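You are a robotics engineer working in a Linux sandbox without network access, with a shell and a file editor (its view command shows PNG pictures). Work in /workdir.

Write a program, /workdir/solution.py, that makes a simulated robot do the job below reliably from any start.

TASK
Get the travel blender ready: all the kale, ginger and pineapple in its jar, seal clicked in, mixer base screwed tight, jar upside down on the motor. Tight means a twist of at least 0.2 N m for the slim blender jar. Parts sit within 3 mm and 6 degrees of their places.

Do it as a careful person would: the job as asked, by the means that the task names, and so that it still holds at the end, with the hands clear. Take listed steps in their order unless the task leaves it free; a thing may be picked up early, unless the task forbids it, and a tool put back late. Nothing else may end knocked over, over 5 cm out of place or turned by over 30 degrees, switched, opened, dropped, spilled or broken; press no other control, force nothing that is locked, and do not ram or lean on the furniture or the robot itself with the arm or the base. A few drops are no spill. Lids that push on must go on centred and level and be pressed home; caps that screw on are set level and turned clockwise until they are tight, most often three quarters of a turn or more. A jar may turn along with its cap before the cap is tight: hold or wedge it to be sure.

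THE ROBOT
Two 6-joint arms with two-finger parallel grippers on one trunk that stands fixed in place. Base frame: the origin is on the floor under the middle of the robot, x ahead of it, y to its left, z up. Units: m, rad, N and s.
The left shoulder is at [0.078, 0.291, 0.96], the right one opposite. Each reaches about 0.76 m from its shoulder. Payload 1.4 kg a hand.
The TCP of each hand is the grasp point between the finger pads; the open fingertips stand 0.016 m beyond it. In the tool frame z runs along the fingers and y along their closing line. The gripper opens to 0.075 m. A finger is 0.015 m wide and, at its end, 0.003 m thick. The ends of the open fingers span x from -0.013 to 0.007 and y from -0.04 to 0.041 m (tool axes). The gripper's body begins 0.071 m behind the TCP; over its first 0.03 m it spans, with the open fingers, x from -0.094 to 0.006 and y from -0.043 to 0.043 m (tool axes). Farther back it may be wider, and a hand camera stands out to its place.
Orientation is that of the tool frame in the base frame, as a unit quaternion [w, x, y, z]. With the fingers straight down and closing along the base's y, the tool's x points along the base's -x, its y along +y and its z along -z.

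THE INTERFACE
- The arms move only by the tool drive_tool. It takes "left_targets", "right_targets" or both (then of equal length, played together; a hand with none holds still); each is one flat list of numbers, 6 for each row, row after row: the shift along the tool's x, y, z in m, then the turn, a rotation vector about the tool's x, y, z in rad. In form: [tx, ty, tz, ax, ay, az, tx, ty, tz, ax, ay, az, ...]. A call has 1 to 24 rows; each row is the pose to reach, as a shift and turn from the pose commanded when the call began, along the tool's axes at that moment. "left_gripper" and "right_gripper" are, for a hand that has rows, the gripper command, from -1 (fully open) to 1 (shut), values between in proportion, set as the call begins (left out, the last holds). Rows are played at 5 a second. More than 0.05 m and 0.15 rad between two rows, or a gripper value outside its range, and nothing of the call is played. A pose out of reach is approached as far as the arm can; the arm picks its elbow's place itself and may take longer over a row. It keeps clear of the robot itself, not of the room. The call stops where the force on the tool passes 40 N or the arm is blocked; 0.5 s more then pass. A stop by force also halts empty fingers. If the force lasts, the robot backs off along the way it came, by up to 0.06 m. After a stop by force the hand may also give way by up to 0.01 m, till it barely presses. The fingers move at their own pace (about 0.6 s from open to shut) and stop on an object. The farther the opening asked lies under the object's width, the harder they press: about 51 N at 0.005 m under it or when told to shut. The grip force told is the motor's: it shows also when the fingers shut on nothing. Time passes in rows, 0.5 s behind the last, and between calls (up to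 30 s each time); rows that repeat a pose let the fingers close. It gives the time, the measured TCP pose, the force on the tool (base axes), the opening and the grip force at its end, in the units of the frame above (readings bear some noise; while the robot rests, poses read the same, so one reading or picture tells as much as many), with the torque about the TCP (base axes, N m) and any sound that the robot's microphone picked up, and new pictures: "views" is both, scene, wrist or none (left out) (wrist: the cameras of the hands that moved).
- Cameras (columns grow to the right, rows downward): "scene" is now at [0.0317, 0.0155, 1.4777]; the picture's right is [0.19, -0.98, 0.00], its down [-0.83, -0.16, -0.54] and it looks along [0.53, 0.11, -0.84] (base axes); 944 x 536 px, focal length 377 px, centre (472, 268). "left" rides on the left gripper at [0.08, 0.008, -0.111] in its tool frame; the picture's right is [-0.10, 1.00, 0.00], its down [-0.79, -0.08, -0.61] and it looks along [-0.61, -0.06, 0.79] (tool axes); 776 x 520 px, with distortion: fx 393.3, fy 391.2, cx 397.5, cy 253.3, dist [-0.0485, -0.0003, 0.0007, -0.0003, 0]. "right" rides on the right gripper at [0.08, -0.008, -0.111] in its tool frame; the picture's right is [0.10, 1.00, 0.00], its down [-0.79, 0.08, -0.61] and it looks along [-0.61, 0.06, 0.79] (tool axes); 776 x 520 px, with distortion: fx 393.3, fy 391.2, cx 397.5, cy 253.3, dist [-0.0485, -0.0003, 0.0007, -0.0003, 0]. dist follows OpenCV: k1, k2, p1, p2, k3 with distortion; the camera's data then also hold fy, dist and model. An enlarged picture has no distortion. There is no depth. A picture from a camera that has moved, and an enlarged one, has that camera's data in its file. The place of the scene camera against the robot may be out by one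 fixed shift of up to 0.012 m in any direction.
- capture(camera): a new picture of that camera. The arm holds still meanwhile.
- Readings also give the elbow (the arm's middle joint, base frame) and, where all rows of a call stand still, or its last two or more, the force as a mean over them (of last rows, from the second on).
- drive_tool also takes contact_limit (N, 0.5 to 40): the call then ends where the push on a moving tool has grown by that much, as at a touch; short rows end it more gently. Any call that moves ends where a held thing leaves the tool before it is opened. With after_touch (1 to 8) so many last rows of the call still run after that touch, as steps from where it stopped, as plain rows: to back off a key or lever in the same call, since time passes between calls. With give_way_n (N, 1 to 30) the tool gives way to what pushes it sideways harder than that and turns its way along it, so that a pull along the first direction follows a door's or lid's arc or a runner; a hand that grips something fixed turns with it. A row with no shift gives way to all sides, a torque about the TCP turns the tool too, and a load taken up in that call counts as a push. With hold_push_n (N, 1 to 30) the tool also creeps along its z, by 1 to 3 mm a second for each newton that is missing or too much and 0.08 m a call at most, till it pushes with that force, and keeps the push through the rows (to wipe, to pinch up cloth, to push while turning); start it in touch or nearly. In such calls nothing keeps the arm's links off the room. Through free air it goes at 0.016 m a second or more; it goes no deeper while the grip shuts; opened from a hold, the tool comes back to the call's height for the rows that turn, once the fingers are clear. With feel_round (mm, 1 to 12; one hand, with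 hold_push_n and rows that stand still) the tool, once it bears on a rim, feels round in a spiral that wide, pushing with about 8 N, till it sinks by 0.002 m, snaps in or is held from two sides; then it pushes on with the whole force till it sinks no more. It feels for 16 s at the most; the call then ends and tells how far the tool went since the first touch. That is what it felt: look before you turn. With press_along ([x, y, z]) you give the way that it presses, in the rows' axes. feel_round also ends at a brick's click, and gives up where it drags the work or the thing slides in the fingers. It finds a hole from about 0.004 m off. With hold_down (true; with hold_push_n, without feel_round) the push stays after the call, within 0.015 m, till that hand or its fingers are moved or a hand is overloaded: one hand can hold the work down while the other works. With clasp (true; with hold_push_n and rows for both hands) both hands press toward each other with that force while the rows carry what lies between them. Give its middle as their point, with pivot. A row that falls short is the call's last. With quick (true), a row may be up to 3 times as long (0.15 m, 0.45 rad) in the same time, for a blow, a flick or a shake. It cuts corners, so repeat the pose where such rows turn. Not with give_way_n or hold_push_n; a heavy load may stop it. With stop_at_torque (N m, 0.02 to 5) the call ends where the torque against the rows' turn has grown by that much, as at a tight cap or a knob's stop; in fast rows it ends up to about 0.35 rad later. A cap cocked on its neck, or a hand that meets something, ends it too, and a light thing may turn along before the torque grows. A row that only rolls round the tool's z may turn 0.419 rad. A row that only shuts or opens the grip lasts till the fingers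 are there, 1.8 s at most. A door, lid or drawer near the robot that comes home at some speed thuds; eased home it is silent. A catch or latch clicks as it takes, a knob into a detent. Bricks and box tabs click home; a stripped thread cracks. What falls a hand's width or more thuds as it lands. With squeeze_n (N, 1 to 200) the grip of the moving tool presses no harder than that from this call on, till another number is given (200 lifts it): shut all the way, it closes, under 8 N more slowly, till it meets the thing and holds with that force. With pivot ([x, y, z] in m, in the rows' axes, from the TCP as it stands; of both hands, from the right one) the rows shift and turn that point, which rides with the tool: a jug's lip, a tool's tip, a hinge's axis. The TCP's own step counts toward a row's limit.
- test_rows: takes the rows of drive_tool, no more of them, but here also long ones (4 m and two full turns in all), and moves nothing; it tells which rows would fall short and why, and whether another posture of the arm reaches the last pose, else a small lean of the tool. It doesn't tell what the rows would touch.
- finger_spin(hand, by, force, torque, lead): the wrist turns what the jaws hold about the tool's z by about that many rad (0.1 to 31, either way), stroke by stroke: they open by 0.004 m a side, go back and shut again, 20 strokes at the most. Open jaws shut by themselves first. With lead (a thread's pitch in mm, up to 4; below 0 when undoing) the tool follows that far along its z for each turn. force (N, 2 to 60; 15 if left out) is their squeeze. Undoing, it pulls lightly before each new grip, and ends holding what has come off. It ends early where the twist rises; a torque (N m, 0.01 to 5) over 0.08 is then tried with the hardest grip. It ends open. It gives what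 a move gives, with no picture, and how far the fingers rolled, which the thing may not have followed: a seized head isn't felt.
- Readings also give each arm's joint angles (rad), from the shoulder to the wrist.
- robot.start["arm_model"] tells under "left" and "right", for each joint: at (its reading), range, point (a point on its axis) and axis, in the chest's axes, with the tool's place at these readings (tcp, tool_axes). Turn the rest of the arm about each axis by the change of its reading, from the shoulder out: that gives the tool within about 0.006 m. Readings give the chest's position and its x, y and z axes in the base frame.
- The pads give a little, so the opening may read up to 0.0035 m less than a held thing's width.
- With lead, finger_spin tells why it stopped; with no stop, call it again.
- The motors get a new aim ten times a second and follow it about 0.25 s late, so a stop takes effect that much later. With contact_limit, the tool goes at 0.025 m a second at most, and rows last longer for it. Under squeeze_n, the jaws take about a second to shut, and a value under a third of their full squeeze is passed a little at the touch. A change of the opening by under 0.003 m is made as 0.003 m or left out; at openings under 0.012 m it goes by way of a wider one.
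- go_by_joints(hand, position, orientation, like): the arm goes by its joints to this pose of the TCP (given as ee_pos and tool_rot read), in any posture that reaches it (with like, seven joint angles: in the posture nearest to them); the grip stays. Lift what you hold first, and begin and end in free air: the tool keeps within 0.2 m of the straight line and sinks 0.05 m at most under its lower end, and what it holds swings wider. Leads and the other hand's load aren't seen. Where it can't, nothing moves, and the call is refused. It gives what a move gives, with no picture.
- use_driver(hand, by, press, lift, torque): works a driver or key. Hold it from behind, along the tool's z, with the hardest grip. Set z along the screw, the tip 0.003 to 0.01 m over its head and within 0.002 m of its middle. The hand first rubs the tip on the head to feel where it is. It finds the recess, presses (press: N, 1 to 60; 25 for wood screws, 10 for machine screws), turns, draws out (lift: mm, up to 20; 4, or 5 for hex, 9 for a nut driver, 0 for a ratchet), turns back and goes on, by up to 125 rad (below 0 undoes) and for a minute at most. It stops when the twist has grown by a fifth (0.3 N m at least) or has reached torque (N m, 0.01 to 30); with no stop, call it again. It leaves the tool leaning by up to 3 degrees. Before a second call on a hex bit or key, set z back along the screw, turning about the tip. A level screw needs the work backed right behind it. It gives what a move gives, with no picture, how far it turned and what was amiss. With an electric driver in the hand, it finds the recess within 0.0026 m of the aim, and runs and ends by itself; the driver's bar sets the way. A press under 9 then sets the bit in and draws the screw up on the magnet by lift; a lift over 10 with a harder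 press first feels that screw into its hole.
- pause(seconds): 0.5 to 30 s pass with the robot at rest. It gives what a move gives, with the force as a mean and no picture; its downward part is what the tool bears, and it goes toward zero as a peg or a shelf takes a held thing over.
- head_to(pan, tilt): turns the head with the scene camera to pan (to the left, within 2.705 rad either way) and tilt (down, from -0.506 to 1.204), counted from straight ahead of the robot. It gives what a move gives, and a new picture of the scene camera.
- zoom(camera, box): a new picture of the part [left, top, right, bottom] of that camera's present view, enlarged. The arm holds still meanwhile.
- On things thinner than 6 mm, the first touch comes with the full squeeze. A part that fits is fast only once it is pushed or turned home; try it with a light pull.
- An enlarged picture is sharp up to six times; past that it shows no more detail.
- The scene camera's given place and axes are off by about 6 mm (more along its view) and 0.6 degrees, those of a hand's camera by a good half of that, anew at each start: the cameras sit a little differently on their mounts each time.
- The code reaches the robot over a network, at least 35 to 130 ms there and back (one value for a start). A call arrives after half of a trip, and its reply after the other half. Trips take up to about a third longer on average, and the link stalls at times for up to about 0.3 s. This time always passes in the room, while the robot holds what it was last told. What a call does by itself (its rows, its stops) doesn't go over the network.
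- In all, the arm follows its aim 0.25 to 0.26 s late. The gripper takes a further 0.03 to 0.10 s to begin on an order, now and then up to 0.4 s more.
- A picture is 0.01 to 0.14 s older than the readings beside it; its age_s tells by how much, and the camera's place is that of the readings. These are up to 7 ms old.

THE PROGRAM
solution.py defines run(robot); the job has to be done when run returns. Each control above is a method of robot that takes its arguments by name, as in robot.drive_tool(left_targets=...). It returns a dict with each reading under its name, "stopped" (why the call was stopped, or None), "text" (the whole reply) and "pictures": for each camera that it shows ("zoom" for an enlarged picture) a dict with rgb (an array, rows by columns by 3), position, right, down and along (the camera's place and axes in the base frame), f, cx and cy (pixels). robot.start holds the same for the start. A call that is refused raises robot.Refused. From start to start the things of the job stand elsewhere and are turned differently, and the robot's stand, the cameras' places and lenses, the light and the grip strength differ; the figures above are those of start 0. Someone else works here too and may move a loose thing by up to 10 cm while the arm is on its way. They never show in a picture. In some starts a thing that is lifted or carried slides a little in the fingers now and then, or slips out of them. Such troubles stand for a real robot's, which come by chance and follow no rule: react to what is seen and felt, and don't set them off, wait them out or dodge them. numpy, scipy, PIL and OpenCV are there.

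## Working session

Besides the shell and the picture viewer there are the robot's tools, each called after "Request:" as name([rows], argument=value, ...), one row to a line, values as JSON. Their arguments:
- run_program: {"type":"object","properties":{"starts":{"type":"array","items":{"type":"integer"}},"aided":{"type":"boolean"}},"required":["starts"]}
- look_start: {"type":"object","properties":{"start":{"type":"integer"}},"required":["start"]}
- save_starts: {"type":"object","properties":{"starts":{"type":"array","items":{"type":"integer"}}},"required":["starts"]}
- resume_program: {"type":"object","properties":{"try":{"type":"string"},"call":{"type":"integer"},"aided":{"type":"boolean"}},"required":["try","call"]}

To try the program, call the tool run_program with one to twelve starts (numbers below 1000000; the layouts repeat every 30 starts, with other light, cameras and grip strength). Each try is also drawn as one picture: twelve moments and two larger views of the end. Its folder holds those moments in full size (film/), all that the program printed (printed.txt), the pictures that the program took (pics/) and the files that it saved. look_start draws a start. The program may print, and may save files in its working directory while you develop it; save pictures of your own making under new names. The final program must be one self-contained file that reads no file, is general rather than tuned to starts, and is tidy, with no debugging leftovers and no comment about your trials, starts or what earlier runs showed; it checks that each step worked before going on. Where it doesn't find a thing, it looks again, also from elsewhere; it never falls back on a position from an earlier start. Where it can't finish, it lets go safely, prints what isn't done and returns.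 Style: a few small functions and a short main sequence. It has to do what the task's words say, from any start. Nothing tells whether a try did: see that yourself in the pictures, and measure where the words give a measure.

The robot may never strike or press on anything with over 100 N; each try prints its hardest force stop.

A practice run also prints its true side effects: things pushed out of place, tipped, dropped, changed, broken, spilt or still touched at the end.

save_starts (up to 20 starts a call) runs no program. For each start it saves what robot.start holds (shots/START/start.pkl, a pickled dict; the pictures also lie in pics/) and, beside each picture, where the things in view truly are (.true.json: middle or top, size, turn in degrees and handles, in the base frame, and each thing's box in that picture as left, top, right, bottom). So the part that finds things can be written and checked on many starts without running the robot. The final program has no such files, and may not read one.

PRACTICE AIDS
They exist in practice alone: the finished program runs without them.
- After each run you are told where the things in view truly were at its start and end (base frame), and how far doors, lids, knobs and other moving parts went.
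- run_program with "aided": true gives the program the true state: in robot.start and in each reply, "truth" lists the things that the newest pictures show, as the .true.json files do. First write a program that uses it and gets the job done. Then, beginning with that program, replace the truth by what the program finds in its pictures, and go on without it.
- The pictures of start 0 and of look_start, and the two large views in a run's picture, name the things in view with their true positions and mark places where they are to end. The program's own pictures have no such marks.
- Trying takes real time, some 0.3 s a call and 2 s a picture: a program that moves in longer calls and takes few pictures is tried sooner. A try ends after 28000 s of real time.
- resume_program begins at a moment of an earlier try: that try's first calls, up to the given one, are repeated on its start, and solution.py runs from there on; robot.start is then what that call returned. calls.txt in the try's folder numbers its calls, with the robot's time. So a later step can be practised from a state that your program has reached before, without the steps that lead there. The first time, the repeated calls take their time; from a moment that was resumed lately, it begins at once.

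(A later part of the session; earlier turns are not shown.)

Request:
resume_program(try="037_start146", call=425, aided=true)

```text
start 146: the program ran to its end; ended at 625 s after 3 calls; force stops 0; side effects: tb base is still touched; tb jar is still touched; picture: runs/040_start146/film.png
truly, at the start (base frame, m): small mixer base middle [0.692, 0.146, 0.758], turned 64.0 degrees; pineapple cube middle [0.305, 0.065, 0.752], turned 24.0 degrees; pineapple cube middle [0.35, -0.023, 0.752], turned 44.0 degrees; pineapple cube middle [0.4, -0.072, 0.752], turned 151.0 degrees; ginger nub middle [0.22, 0.175, 0.751], turned -63.0 degrees; kale wad middle [0.419, 0.086, 0.752], turned -33.0 degrees; kale wad middle [0.424, 0.304, 0.752], turned -117.0 degrees; kale wad middle [0.223, 0.394, 0.752], turned -126.0 degrees; seal ring middle [0.64, -0.069, 0.757], turned -46.0 degrees; slim blender jar middle [0.575, 0.047, 0.817], turned 114.0 degrees; small chopping board middle [0.304, 0.255, 0.746], turned -45.0 degrees; travel blender motor middle [0.513, 0.173, 0.791], turned -45.0 degrees; ginger shot pack middle [0.209, 0.513, 0.758], turned 43.0 degrees; green mailer right back ear middle [0.07, 0.512, 0.741], turned to 0.0 degrees (shut 90.0, open 0.0); green mailer right lid wing middle [0.115, 0.576, 0.741], turned to 0.0 degrees (shut 90.0, open 0.0); drying rest middle [0.64, -0.069, 0.747], turned -46.0 degrees
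truly, at the end (base frame, m): small mixer base middle [0.32, -0.192, 0.89], turned -154.0 degrees; pineapple cube middle [0.329, -0.094, 0.821], turned -180.0 degrees; pineapple cube middle [0.311, -0.115, 0.83], turned -155.0 degrees; pineapple cube middle [0.322, -0.137, 0.84], turned 4.0 degrees; ginger nub middle [0.31, -0.157, 0.852], turned -66.0 degrees; kale wad middle [0.323, -0.173, 0.862], turned 99.0 degrees; kale wad middle [0.306, -0.092, 0.823], turned 88.0 degrees; kale wad middle [0.317, -0.078, 0.801], turned -7.0 degrees; seal ring middle [0.32, -0.19, 0.889], turned -69.0 degrees; slim blender jar middle [0.319, -0.122, 0.847], turned -154.0 degrees; travel blender motor middle [0.513, 0.173, 0.791], turned -45.0 degrees; drying rest middle [0.631, -0.072, 0.747], turned -43.0 degrees; small chopping board middle [0.304, 0.255, 0.746], turned -45.0 degrees
truly, parts that move: green mailer right back ear turns from 90 (shut) to 0 (open) degrees: 0 at the start, 0 to 0 on the way, 0 at the end; green mailer right lid wing turns from 90 (shut) to 0 (open) degrees: 0 at the start, 0 to 0 on the way, 0 at the end; green mailer back wall turns from 90 (shut) to 0 (open) degrees: -0 at the start, -0 to -0 on the way, -0 at the end; green mailer lid turns from 90 (shut) to 0 (open) degrees: -0 at the start, -0 to -0 on the way, -0 at the end
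left [[-0.914, -0.316, 0.254, 0.323], [-0.376, 0.425, -0.823, -0.067], [0.152, -0.848, -0.507, 0.848], [0.0, 0.0, 0.0, 1.0]] [0.6, 23.7, -16.9] [ 0.69  0.52  2.34 -0.7   1.07  1.49]
right [[0.317, 0.941, 0.116, 0.315], [0.152, -0.172, 0.973, -0.184], [0.936, -0.291, -0.197, 0.884], [0.0, 0.0, 0.0, 1.0]] [-1.0, -19.3, 12.3] [-0.23  0.62  2.38  0.65  0.21  1.32]
left foot in tool [-5.1 42.  10.4] axis [-0.389  0.81  -0.439]
right foot in tool [-53.1   2.5 140.5] axis [-0.364 -0.005  0.931]
[-1.191  0.192 -0.5  ]
cpu 1 rss 186 MB
```

View /workdir/runs/040_start146/sheet0.png

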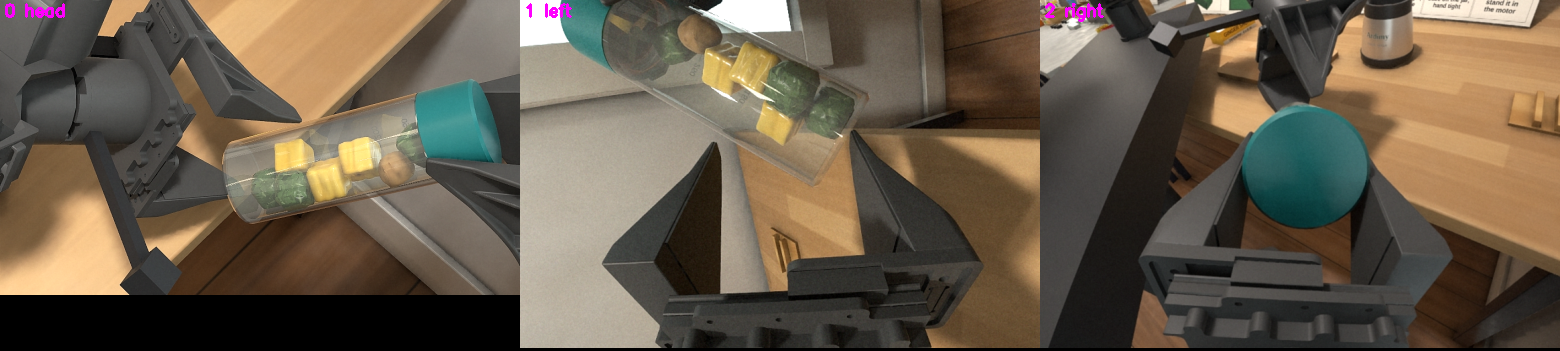

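Request:
resume_program(try="037_start146", call=423, aided=true)

```text
start 146: the program ran to its end; ended at 622 s after 3 calls; force stops 0; side effects: tb base is still touched; tb jar is still touched; picture: runs/041_start146/film.png
truly, at the start (base frame, m): small mixer base middle [0.692, 0.146, 0.758], turned 64.0 degrees; pineapple cube middle [0.305, 0.065, 0.752], turned 24.0 degrees; pineapple cube middle [0.35, -0.023, 0.752], turned 44.0 degrees; pineapple cube middle [0.4, -0.072, 0.752], turned 151.0 degrees; ginger nub middle [0.22, 0.175, 0.751], turned -63.0 degrees; kale wad middle [0.419, 0.086, 0.752], turned -33.0 degrees; kale wad middle [0.424, 0.304, 0.752], turned -117.0 degrees; kale wad middle [0.223, 0.394, 0.752], turned -126.0 degrees; seal ring middle [0.64, -0.069, 0.757], turned -46.0 degrees; slim blender jar middle [0.575, 0.047, 0.817], turned 114.0 degrees; small chopping board middle [0.304, 0.255, 0.746], turned -45.0 degrees; travel blender motor middle [0.513, 0.173, 0.791], turned -45.0 degrees; ginger shot pack middle [0.209, 0.513, 0.758], turned 43.0 degrees; green mailer right back ear middle [0.07, 0.512, 0.741], turned to 0.0 degrees (shut 90.0, open 0.0); green mailer right lid wing middle [0.115, 0.576, 0.741], turned to 0.0 degrees (shut 90.0, open 0.0); drying rest middle [0.64, -0.069, 0.747], turned -46.0 degrees
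truly, at the end (base frame, m): small mixer base middle [0.301, -0.186, 0.84], turned 161.0 degrees; pineapple cube middle [0.328, -0.071, 0.856], turned 170.0 degrees; pineapple cube middle [0.304, -0.097, 0.848], turned 153.0 degrees; pineapple cube middle [0.316, -0.124, 0.839], turned -13.0 degrees; ginger nub middle [0.297, -0.143, 0.834], turned -75.0 degrees; kale wad middle [0.31, -0.163, 0.834], turned 159.0 degrees; kale wad middle [0.304, -0.07, 0.854], turned 84.0 degrees; kale wad middle [0.32, -0.044, 0.85], turned -6.0 degrees; seal ring middle [0.301, -0.184, 0.84], turned 21.0 degrees; slim blender jar middle [0.312, -0.106, 0.854], turned 161.0 degrees; travel blender motor middle [0.513, 0.173, 0.791], turned -45.0 degrees; small chopping board middle [0.304, 0.255, 0.746], turned -45.0 degrees; drying rest middle [0.631, -0.072, 0.747], turned -43.0 degrees
truly, parts that move: green mailer right back ear turns from 90 (shut) to 0 (open) degrees: 0 at the start, 0 to 0 on the way, 0 at the end; green mailer right lid wing turns from 90 (shut) to 0 (open) degrees: 0 at the start, 0 to 0 on the way, 0 at the end; green mailer back wall turns from 90 (shut) to 0 (open) degrees: -0 at the start, -0 to -0 on the way, -0 at the end; green mailer lid turns from 90 (shut) to 0 (open) degrees: -0 at the start, -0 to -0 on the way, -0 at the end
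left [[-0.944, -0.22, 0.245, 0.316], [-0.317, 0.404, -0.858, -0.03], [0.09, -0.888, -0.451, 0.902], [0.0, 0.0, 0.0, 1.0]] [-0.6, 12.2, 2.3] [ 0.59  0.28  2.44 -0.58  0.96  1.37]
right [[0.29, 0.957, 0.023, 0.3], [0.359, -0.131, 0.924, -0.182], [0.887, -0.26, -0.382, 0.847], [0.0, 0.0, 0.0, 1.0]] [-1.0, -9.2, -3.6] [-0.22  0.62  2.39  0.58  0.42  1.33]
left foot in tool [-7.6 30.5 17.7] axis [-0.42   0.213 -0.882]
right foot in tool [ 77.7  -4.4 133.1] axis [ 0.541 -0.043  0.84 ]
[-1.191  0.192 -0.5  ]
cpu 2 rss 186 MB
```

Request:
resume_program(try="037_start146", call=421, aided=true)

```text
start 146: the program ran to its end; ended at 616 s after 1 calls; force stops 0; side effects: tb base is still touched; tb jar is still touched; picture: runs/042_start146/film.png
truly, at the start (base frame, m): small mixer base middle [0.692, 0.146, 0.758], turned 64.0 degrees; pineapple cube middle [0.305, 0.065, 0.752], turned 24.0 degrees; pineapple cube middle [0.35, -0.023, 0.752], turned 44.0 degrees; pineapple cube middle [0.4, -0.072, 0.752], turned 151.0 degrees; ginger nub middle [0.22, 0.175, 0.751], turned -63.0 degrees; kale wad middle [0.419, 0.086, 0.752], turned -33.0 degrees; kale wad middle [0.424, 0.304, 0.752], turned -117.0 degrees; kale wad middle [0.223, 0.394, 0.752], turned -126.0 degrees; seal ring middle [0.64, -0.069, 0.757], turned -46.0 degrees; slim blender jar middle [0.575, 0.047, 0.817], turned 114.0 degrees; small chopping board middle [0.304, 0.255, 0.746], turned -45.0 degrees; travel blender motor middle [0.513, 0.173, 0.791], turned -45.0 degrees; ginger shot pack middle [0.209, 0.513, 0.758], turned 43.0 degrees; green mailer right back ear middle [0.07, 0.512, 0.741], turned to 0.0 degrees (shut 90.0, open 0.0); green mailer right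 lid wing middle [0.115, 0.576, 0.741], turned to 0.0 degrees (shut 90.0, open 0.0); drying rest middle [0.64, -0.069, 0.747], turned -46.0 degrees
truly, at the end (base frame, m): small mixer base middle [0.333, -0.143, 0.837], turned -173.0 degrees; pineapple cube middle [0.304, -0.024, 0.847], turned -148.0 degrees; pineapple cube middle [0.29, -0.051, 0.839], turned -142.0 degrees; pineapple cube middle [0.315, -0.064, 0.836], turned 34.0 degrees; ginger nub middle [0.306, -0.087, 0.824], turned -79.0 degrees; kale wad middle [0.298, -0.078, 0.844], turned 156.0 degrees; kale wad middle [0.284, -0.03, 0.834], turned 100.0 degrees; kale wad middle [0.294, -0.004, 0.832], turned 18.0 degrees; slim blender jar middle [0.307, -0.066, 0.84], turned -173.0 degrees; drying rest middle [0.631, -0.072, 0.747], turned -43.0 degrees; travel blender motor middle [0.513, 0.173, 0.791], turned -45.0 degrees; small chopping board middle [0.304, 0.255, 0.746], turned -45.0 degrees
truly, parts that move: green mailer right back ear turns from 90 (shut) to 0 (open) degrees: 0 at the start, 0 to 0 on the way, 0 at the end; green mailer right lid wing turns from 90 (shut) to 0 (open) degrees: 0 at the start, 0 to 0 on the way, 0 at the end; green mailer back wall turns from 90 (shut) to 0 (open) degrees: -0 at the start, -0 to -0 on the way, -0 at the end; green mailer lid turns from 90 (shut) to 0 (open) degrees: -0 at the start, -0 to -0 on the way, -0 at the end
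left [[0.259, -0.011, 0.966, 0.309], [0.058, 0.998, -0.004, 0.3], [-0.964, 0.057, 0.259, 1.306], [0.0, 0.0, 0.0, 1.0]] [-0.3, 0.8, 0.3] [ 0.   -0.9   2.    0.2   1.57 -0.  ]
right [[-0.332, 0.937, -0.112, 0.326], [0.423, 0.254, 0.87, -0.139], [0.843, 0.241, -0.481, 0.843], [0.0, 0.0, 0.0, 1.0]] [0.1, -0.4, -0.8] [-0.01  0.66  2.13  0.61  0.5   0.97]
ENDED Failed('zoom was refused: -131 is not a number from 0 to 944') ['test', 'headzoom', 'do']
cpu 2 rss 184 MB
```

```bash
cd /workdir/dev; ls; wc -l p?_*.py; cat p1_geometry.py p2_views.py p3_outlines.py
```

```text
__pycache__
bak
basic.py
build.sh
data.py
dense.py
dry.sh
ed.py
fake.py
filmcrop.py
harness.py
kin.py
layouts.py
lg.sh
lib.py
p1_geometry.py
p2_views.py
p3_outlines.py
p4_room.py
p5_calibration.py
p6_motion.py
p7_looking.py
p8_handling.py
p9_steps.py
sheet.py
t_cal.py
t_design.py
t_dims.py
t_find.py
t_flex.py
t_food.py
t_ginger.py
t_kin.py
t_min.py
t_model.py
t_ortho.py
t_plat.py
t_prof.py
t_room.py
t_x.py
trial.py
truepose.py
views.py
  131 p1_geometry.py
   95 p2_views.py
   88 p3_outlines.py
  106 p4_room.py
  135 p5_calibration.py
  197 p6_motion.py
  172 p7_looking.py
  218 p8_handling.py
  309 p9_steps.py
 1451 total
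"""Gets the travel blender ready: food in the jar, seal clicked in, base screwed on, jar on the motor.

The head camera maps the grain of the table. Every picture of a hand camera is matched to that map,
which calibrates both arms and all three cameras; the things are then measured by their outlines.
"""
from collections import namedtuple
from contextlib import suppress
from functools import partial
from itertools import product

import cv2
import numpy as np
from scipy.spatial.transform import Rotation

# ---------------------------------------------------------------- geometry and the arms' kinematics

UP = np.array([0.0, 0.0, 1.0])
SIDE = {"left": 1.0, "right": -1.0}
OTHER = {"left": "right", "right": "left"}
UPPER_ARM, FOREARM, FOREARM_BEND, WRIST_LINK = 0.264, 0.2522, 0.2402, 0.0739
WRIST_IN_TOOL = np.array([-0.0441, 0.0, -0.1663])
LOW = np.array([-2.583, -1.536, 0.035, -1.536, 0.035, -2.059])
HIGH = np.array([3.019, 2.059, 3.054, 1.536, 3.107, 2.059])
PARK = np.array([0.0, -0.9, 2.0, 0.2, np.pi / 2, 0.0])
FULL_OPENING = 0.075
RANDOM = np.random.default_rng(0)


class Failed(Exception):
    """A step did not work."""


def norm(v):
    return np.linalg.norm(v, axis=-1)


def unit(v):
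    return v / norm(v)[..., None]


def vector(x, y, z):
    return np.stack(np.broadcast_arrays(x, y, z), -1).astype(float)


def rot(v):
    v = np.array(v, float)
    return Rotation.from_rotvec(v.reshape(-1, 3)).as_matrix().reshape(v.shape[:-1] + (3, 3))


def rotvec(R):
    return Rotation.from_matrix(R.reshape(-1, 3, 3).copy()).as_rotvec().reshape(R.shape[:-2] + (3,))


def pose(R=np.eye(3), p=(0, 0, 0)):
    T = np.zeros(np.broadcast_shapes(R.shape[:-2], np.shape(p)[:-1]) + (4, 4))
    T[..., :3, :3], T[..., :3, 3], T[..., 3, 3] = R, p, 1
    return T


def shift(x=0.0, y=0.0, z=0.0):
    return pose(p=vector(x, y, z))


def twist(x, about=np.zeros(3)):
    """The pose that turns by x[:3] about a point and shifts by x[3:]."""
    R = rot(x[..., :3])
    return pose(R, about - R @ about + x[..., 3:])


def spin(angle):
    return pose(rot(vector(0, 0, angle)))


def nudge(T, x):
    """T turned about its own origin by x[:3] and shifted by x[3:], both in the base's axes."""
    return pose(rot(x[..., :3]) @ T[..., :3, :3], T[..., :3, 3] + x[..., 3:])


def offset(A, B):
    """The nudge that takes B to A."""
    return np.concatenate([rotvec(A[..., :3, :3] @ np.swapaxes(B[..., :3, :3], -1, -2)), A[..., :3, 3] - B[..., :3, 3]], -1)


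def bearing(v):
    return np.arctan2(v[..., 1], v[..., 0])


def apply(T, points):
    return np.asarray(points) @ np.swapaxes(T[..., :3, :3], -1, -2) + (T[:3, 3] if T.ndim == 2 else T[..., None, :3, 3])


inv = np.linalg.inv


def aim(heading, slant, roll=0.0):
    """Tool axes with the fingers `slant` from straight down toward `heading`, rolled about themselves."""
    return rot(vector(0, 0, heading)) @ rot(vector(0, np.pi - slant, 0)) @ rot(vector(0, 0, roll))


def between(A, B, count):
    """`count` evenly spaced poses on the straight way from A to B, ending with B."""
    return nudge(A, np.linspace(0, offset(B, A), count + 1)[1:])


def chain(hand, q):
    """The poses of the upper arm, the forearm, the wrist link and the tool at the joint angles q."""
    s, q = SIDE[hand], np.moveaxis(q, -1, 0)
    upper = pose(rot(vector(0, 0, -s * q[0])), [0.06, 0.3 * s, 0.96]) @ pose(rot(vector(0, q[1], 0)), [0.02, 0, 0])
    fore = upper @ pose(rot(vector(0, q[2] - FOREARM_BEND, 0)), [0, 0, UPPER_ARM])
    wrist = fore @ pose(rot(vector(0, q[3] + FOREARM_BEND, 0)), [0, 0, FOREARM])
    swing = rot(vector(s * (np.pi / 2 - q[4]), 0, 0)) @ rot(vector(0, 0, -s * q[5]))
    return upper, fore, wrist, wrist @ pose(swing, [0, 0, WRIST_LINK]) @ pose(p=-WRIST_IN_TOOL)


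def joints(hand, T):
    """The joint angles for tool poses, and the elbow's margin to full stretch (below 0: out of reach)."""
    s = SIDE[hand]
    wrist = T[..., :3, 3] + T[..., :3, :3] @ WRIST_IN_TOOL - [0.06, 0.3 * s, 0.96]
    heading = bearing(wrist)
    R = rot(vector(0, 0, -heading)) @ T[..., :3, :3]
    pitch = (np.arctan2(R[..., 0, 2], R[..., 2, 2]) + 1) % (2 * np.pi) - 1
    swing = np.arcsin(np.clip(R[..., 1, 2], -1, 1))
    roll = np.arctan2(R[..., 1, 0], R[..., 1, 1])
    x = norm(wrist[..., :2]) - 0.02 - WRIST_LINK * np.sin(pitch)
    z = wrist[..., 2] - WRIST_LINK * np.cos(pitch)
    cosine = (x * x + z * z - UPPER_ARM ** 2 - FOREARM ** 2) / (2 * UPPER_ARM * FOREARM)
    bend = np.arccos(np.clip(cosine, -1, 1))
    lift = np.arctan2(x, z) - np.arctan2(FOREARM * np.sin(bend), UPPER_ARM + FOREARM * np.cos(bend))
    elbow = bend + FOREARM_BEND
    return np.stack([-s * heading, lift, elbow, pitch - lift - elbow, np.pi / 2 + s * swing, -s * roll], -1), 2 * (0.985 - cosine)

# ---------------------------------------------------------------- pictures

TABLE = 0.74


def blur(image, sigma):
    return cv2.GaussianBlur(image.astype(np.float32), (0, 0), sigma)


def grow(mask, radius):
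    """The mask widened by so many pixels, or narrowed if the radius is below 0."""
    disc = cv2.getStructuringElement(cv2.MORPH_ELLIPSE, (2 * abs(radius) + 1,) * 2)
    return (cv2.dilate if radius > 0 else cv2.erode)(mask.astype(np.uint8), disc) > 0


def grid(low, high, step, z=TABLE):
    """Points that fill a level rectangle; rows run along x and columns along y."""
    return vector(np.arange(low[0], high[0], step)[:, None], np.arange(low[1], high[1], step), z)


def camera_pose(picture):
    return pose(rot(rotvec(np.transpose([picture[axis] for axis in ("right", "down", "along")]))), picture["position"])


def stitch(pictures):
    """One picture of the whole table from the head camera's picture and enlarged parts of it."""
    f, centre = pictures[-1]["f"], pictures[-1]["f"] * np.array([1.05, 0.5])
    rgb = np.zeros((*np.int32(2 * centre[::-1]), 3), np.uint8)
    for part in pictures:
        k = f / part["f"]
        move = np.c_[k * np.eye(2), centre - 0.5 - k * (np.array([part["cx"], part["cy"]]) - 0.5)]
        cv2.warpAffine(part["rgb"], move, rgb.shape[1::-1], rgb, borderMode=cv2.BORDER_TRANSPARENT)
    return {"rgb": rgb, "f": f, "cx": centre[0], "cy": centre[1]}


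def ramp(x, low, high):
    return np.clip((x - low) / (high - low), 0, 1)


def wood_colour(tint, typical):
    """The commonest tint near the typical one."""
    for radius in (0.2, 0.12, 0.08):
        typical = np.median(np.r_[tint[norm((tint - typical) * [1, 1.6]) < radius], [typical] * 300], 0)
    return typical


# Maps that make a material stand out, from log brightness and from yellowness and redness beside the table's wood.
MAPS = {
    "light": lambda light, yellow, red: light,
    "edge": lambda light, yellow, red: light / 0.12,
    "tan edge": lambda light, yellow, red: np.where(grow((abs(yellow) > 0.3) | (abs(red) > 0.17), 2), np.nan, light / 0.15),
    "tan": lambda light, yellow, red: np.where(grow((abs(yellow) > 0.3) | (abs(red) > 0.17), 2), np.nan, yellow / 0.06),
    "dark": lambda light, yellow, red: -light / 0.4,
    "haze": lambda light, yellow, red: np.where(grow((abs(yellow) > 0.33) | (abs(red) > 0.22), 1), np.nan, -yellow / 0.07),
    "wood": lambda light, yellow, red: grow((abs(blur(yellow, 1.5)) < 0.16) & (abs(blur(red, 1.5)) < 0.08), -2),
    "grey": lambda light, yellow, red: ramp(yellow, -0.15, -0.35) * ramp(red, -0.45, -0.38),
    "green": lambda light, yellow, red: 2 * ramp(red, -0.05, -0.3) * ramp(yellow, -0.45, -0.3),
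    "yellow": lambda light, yellow, red: 2 * ramp(yellow, 0.05, 0.35) * ramp(red, 0.2, 0.08),
    "teal": lambda light, yellow, red: 2 * ramp(red, -0.03, -0.35) * ramp(yellow, -0.1, -0.3),
    "orange": lambda light, yellow, red: 2 * ramp(red, 0.12, 0.45) * ramp(yellow, 0.0, 0.15),
}


class View:
    """A picture with its lens and the camera's pose."""

    def __init__(self, picture, T, wood=(0.54, 0.28)):
        self.T, self.rgb, self.maps = T, picture["rgb"], {}
        self.f = np.float32([picture["f"], picture.get("fy", picture["f"])])
        self.centre = np.float32([picture["cx"], picture["cy"]]) - 0.5
        self.dist = np.float32(picture.get("dist", np.zeros(5)))
        r, g, b = cv2.split(blur(self.rgb, 0.7) + 6)
        yellow, red = np.log(r * g / b ** 2) / 2, np.log(r / g)
        self.wood = wood_colour(np.c_[yellow[::4, ::4].ravel(), red[::4, ::4].ravel()], wood).tolist()
        self.channels = np.log((r + g + b) / 3), yellow - self.wood[0], red - self.wood[1]

    def map(self, name):
        if name not in self.maps:
            self.maps = dict(list(self.maps.items())[-2:], **{name: np.asarray(MAPS[name](*self.channels), np.float32)})
        return self.maps[name]

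    def project(self, points, T=None):
        into = np.float32(inv(self.T if T is None else T))
        x, y, z = (into[:3, :3] @ np.float32(points).reshape(-1, 3).T + into[:3, 3:]).reshape(3, *points.shape[:-1])
        x, y = x / np.maximum(z, 1e-4), y / np.maximum(z, 1e-4)
        if self.dist.any():
            k1, k2, p1, p2, _ = self.dist
            r2 = np.minimum(x * x + y * y, 3)
            k = 1 + k1 * r2 + k2 * r2 * r2 + 2 * p1 * y + 2 * p2 * x
            x, y = k * x + p2 * r2, k * y + p1 * r2
        return np.stack([x * self.f[0] + self.centre[0], y * self.f[1] + self.centre[1]], -1)

    def sample(self, name, points, T=None, outside=0.0):
        """A map's values where a two-dimensional array of points shows."""
        return cv2.remap(self.map(name), self.project(points, T).clip(-9, 9999), None, cv2.INTER_LINEAR, borderValue=outside)
# ---------------------------------------------------------------- finding things by their outlines


def lathe(*profile):
    """Points on circles about z, each given as radius and height."""
    angles = np.linspace(0, 2 * np.pi, 48, endpoint=False)
    return np.concatenate([vector(r * np.cos(angles), r * np.sin(angles), z) for r, z in profile])


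def block(x, y, z, rounding=0.0005, at=(0, 0, 0)):
    """Points on a box with rounded edges that stands on the given point."""
    ways = unit(np.mgrid[-5:6:2, -5:6:2, -5:6:2].reshape(3, -1).T)
    return np.sign(ways) * (vector(x, y, z) / 2 - rounding) + ways * rounding + [0, 0, z / 2] + at


BITE, BOARD, REST = 0.023, 0.012, 0.015
RING_R, RING_HOLE, RING_H = 0.0266, 0.0209, 0.004
BASE_R, BASE_H, BASE_FLOOR = 0.03, 0.036, 0.018
JAR_R, JAR_H, NECK_R, NECK_H = 0.03, 0.155, 0.0265, 0.018
MOTOR_R, MOTOR_H, WELL_DEPTH = 0.048, 0.102, 0.02
BLENDER_H = JAR_H + BASE_FLOOR + RING_H
JAR = lathe((JAR_R - 0.002, 0), (JAR_R, 0.003), (JAR_R, JAR_H - NECK_H), (NECK_R, JAR_H))

# Each thing is a list of convex parts: points on it, the map in which it stands out, and its weight (below 0: a hole).
SHAPES = {
    "kale": [(block(0.024, 0.024, 0.024, 0.009), "green", 1)],
    "ginger": [(block(0.022, 0.021, 0.022, 0.009), name, weight) for name, weight in (("tan edge", 1), ("tan", 0.5))],
    "pineapple": [(block(BITE, BITE, BITE, 0.0025), "yellow", 1)],
    "ring": [(lathe((RING_R, 0), (RING_R, RING_H)), "orange", 1), (lathe((RING_HOLE - 0.001, RING_H / 2)), "orange", -0.5)],
    "base": [(lathe((BASE_R - 0.0015, 0), (BASE_R - 0.0005, BASE_H)), "teal", 1)],
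    "jar": [(JAR * [0.93, 0.93, 1], "haze", 1), (JAR, "edge", 0.7), (lathe((NECK_R, JAR_H)), "haze", 0.3)],
    "blender": [(lathe((BASE_R, BLENDER_H - BASE_H), (BASE_R - 0.001, BLENDER_H - 0.001)), "teal", 1), (JAR, "edge", 0.5)],
    "motor": [(lathe((0.0388, 0.081), (0.0367, MOTOR_H)), "dark", 1), (lathe((MOTOR_R, 0), (MOTOR_R, 0.008), (0.0367, MOTOR_H)), "dark", 0.7)],
    "board": [(np.concatenate([lathe((0.015, 0), (0.015, BOARD)) + (x, y, 0) for x in (-0.1, 0.1) for y in (-0.06, 0.06)]), "edge", 1)],
    "rest": [(block(0.08, 0.072, 0.004), "edge", 1)] + [(block(0.07, 0.008, 0.011, at=(0, y, 0.004)), "edge", 0.5) for y in (-0.012, 0.012)],
}


def outline(cloud, eye, count):
    """Evenly spread points on the silhouette of a convex cloud, and the outward direction at each."""
    rays = cloud - eye
    axes = np.linalg.svd(rays.mean(0)[None])[2]
    flat = rays @ axes[1:].T / abs(rays @ axes[:1].T)
    hull = cv2.convexHull(flat.astype(np.float32), returnPoints=False)[:, 0]
    hull = np.r_[hull, hull[0]]
    length = np.r_[0, np.cumsum(norm(np.diff(flat[hull], axis=0)))]
    along = np.linspace(0, length[-1], count, endpoint=False)
    points = np.transpose([np.interp(along, length, c) for c in cloud[hull].T])
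    out = unit(np.cross(np.diff(cloud[hull], axis=0)[np.searchsorted(length, along, "right") - 1], points - eye))
    return points, out * np.sign(np.sum(out * (points - cloud.mean(0))))


def contrast(view, shape, T, poses, width=0.0, count=80):
    """How well the picture shows the shape's outline, as it is at T, at each of the poses: from 0 to 1."""
    eye = apply(inv(T), view.T[:3, 3])
    total = 0
    for cloud, name, weight in shape:
        points, out = outline(cloud, eye, count)
        out *= np.maximum(width, 1.8 * norm(points - eye) / view.f[0])[:, None]
        step = np.subtract(*(view.sample(name, apply(poses, points + side * out), outside=np.nan) for side in (-1, 1)))
        step = np.tanh(np.nan_to_num(step))
        total = total + (abs(step * weight) if "edge" in name else step * weight).mean(-1)
    return total / sum(abs(part[2]) for part in shape)


def fit(views, shape, T, spread):
    """The pose near T at which the outline suits the views best, and its score."""
    spread = np.array(spread, float)
    for _ in range(9):
        steps = RANDOM.normal(size=(100 * np.count_nonzero(spread), 6)) * spread
        scores = np.mean([contrast(view, shape, T, nudge(T, steps), 0.6 * spread[3:].max()) for view in views], 0)
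        best = steps[np.argsort(-scores)[:len(steps) // 12]]
        T, spread = nudge(T, best.mean(0)), np.minimum(0.35 * spread + best.std(0), 0.8 * spread)
    return np.mean([contrast(view, shape, T, T[None]) for view in views]), T


def search(view, kind, spots, count=1, yaws=None):
    """The best few places among the spots for an upright thing, as score and pose, the best first."""
    shape, eye = SHAPES[kind], view.T[:3, 3]
    poses = shift(*spots.T) @ spin(bearing(spots - eye)) if yaws is None else shift(*spots.T) @ spin(RANDOM.uniform(*yaws, len(spots)))
    middle = poses[norm(spots - spots.mean(0)).argmin()]
    scores = np.concatenate([contrast(view, shape, middle, part, 0.004, 32) for part in np.array_split(poses, len(poses) // 9000 + 1)])
    found = []
    while len(found) < count + 2 and scores.max() > 0.1:
        best = scores.argmax()
        found.append(fit([view], shape, poses[best], [0, 0, 0 if yaws is None else np.ptp(yaws) / 5, 0.004, 0.004, 0]))
        scores[norm(spots - spots[best]) < 0.02] = 0
    return sorted(found, key=lambda f: -f[0])[:count]
```

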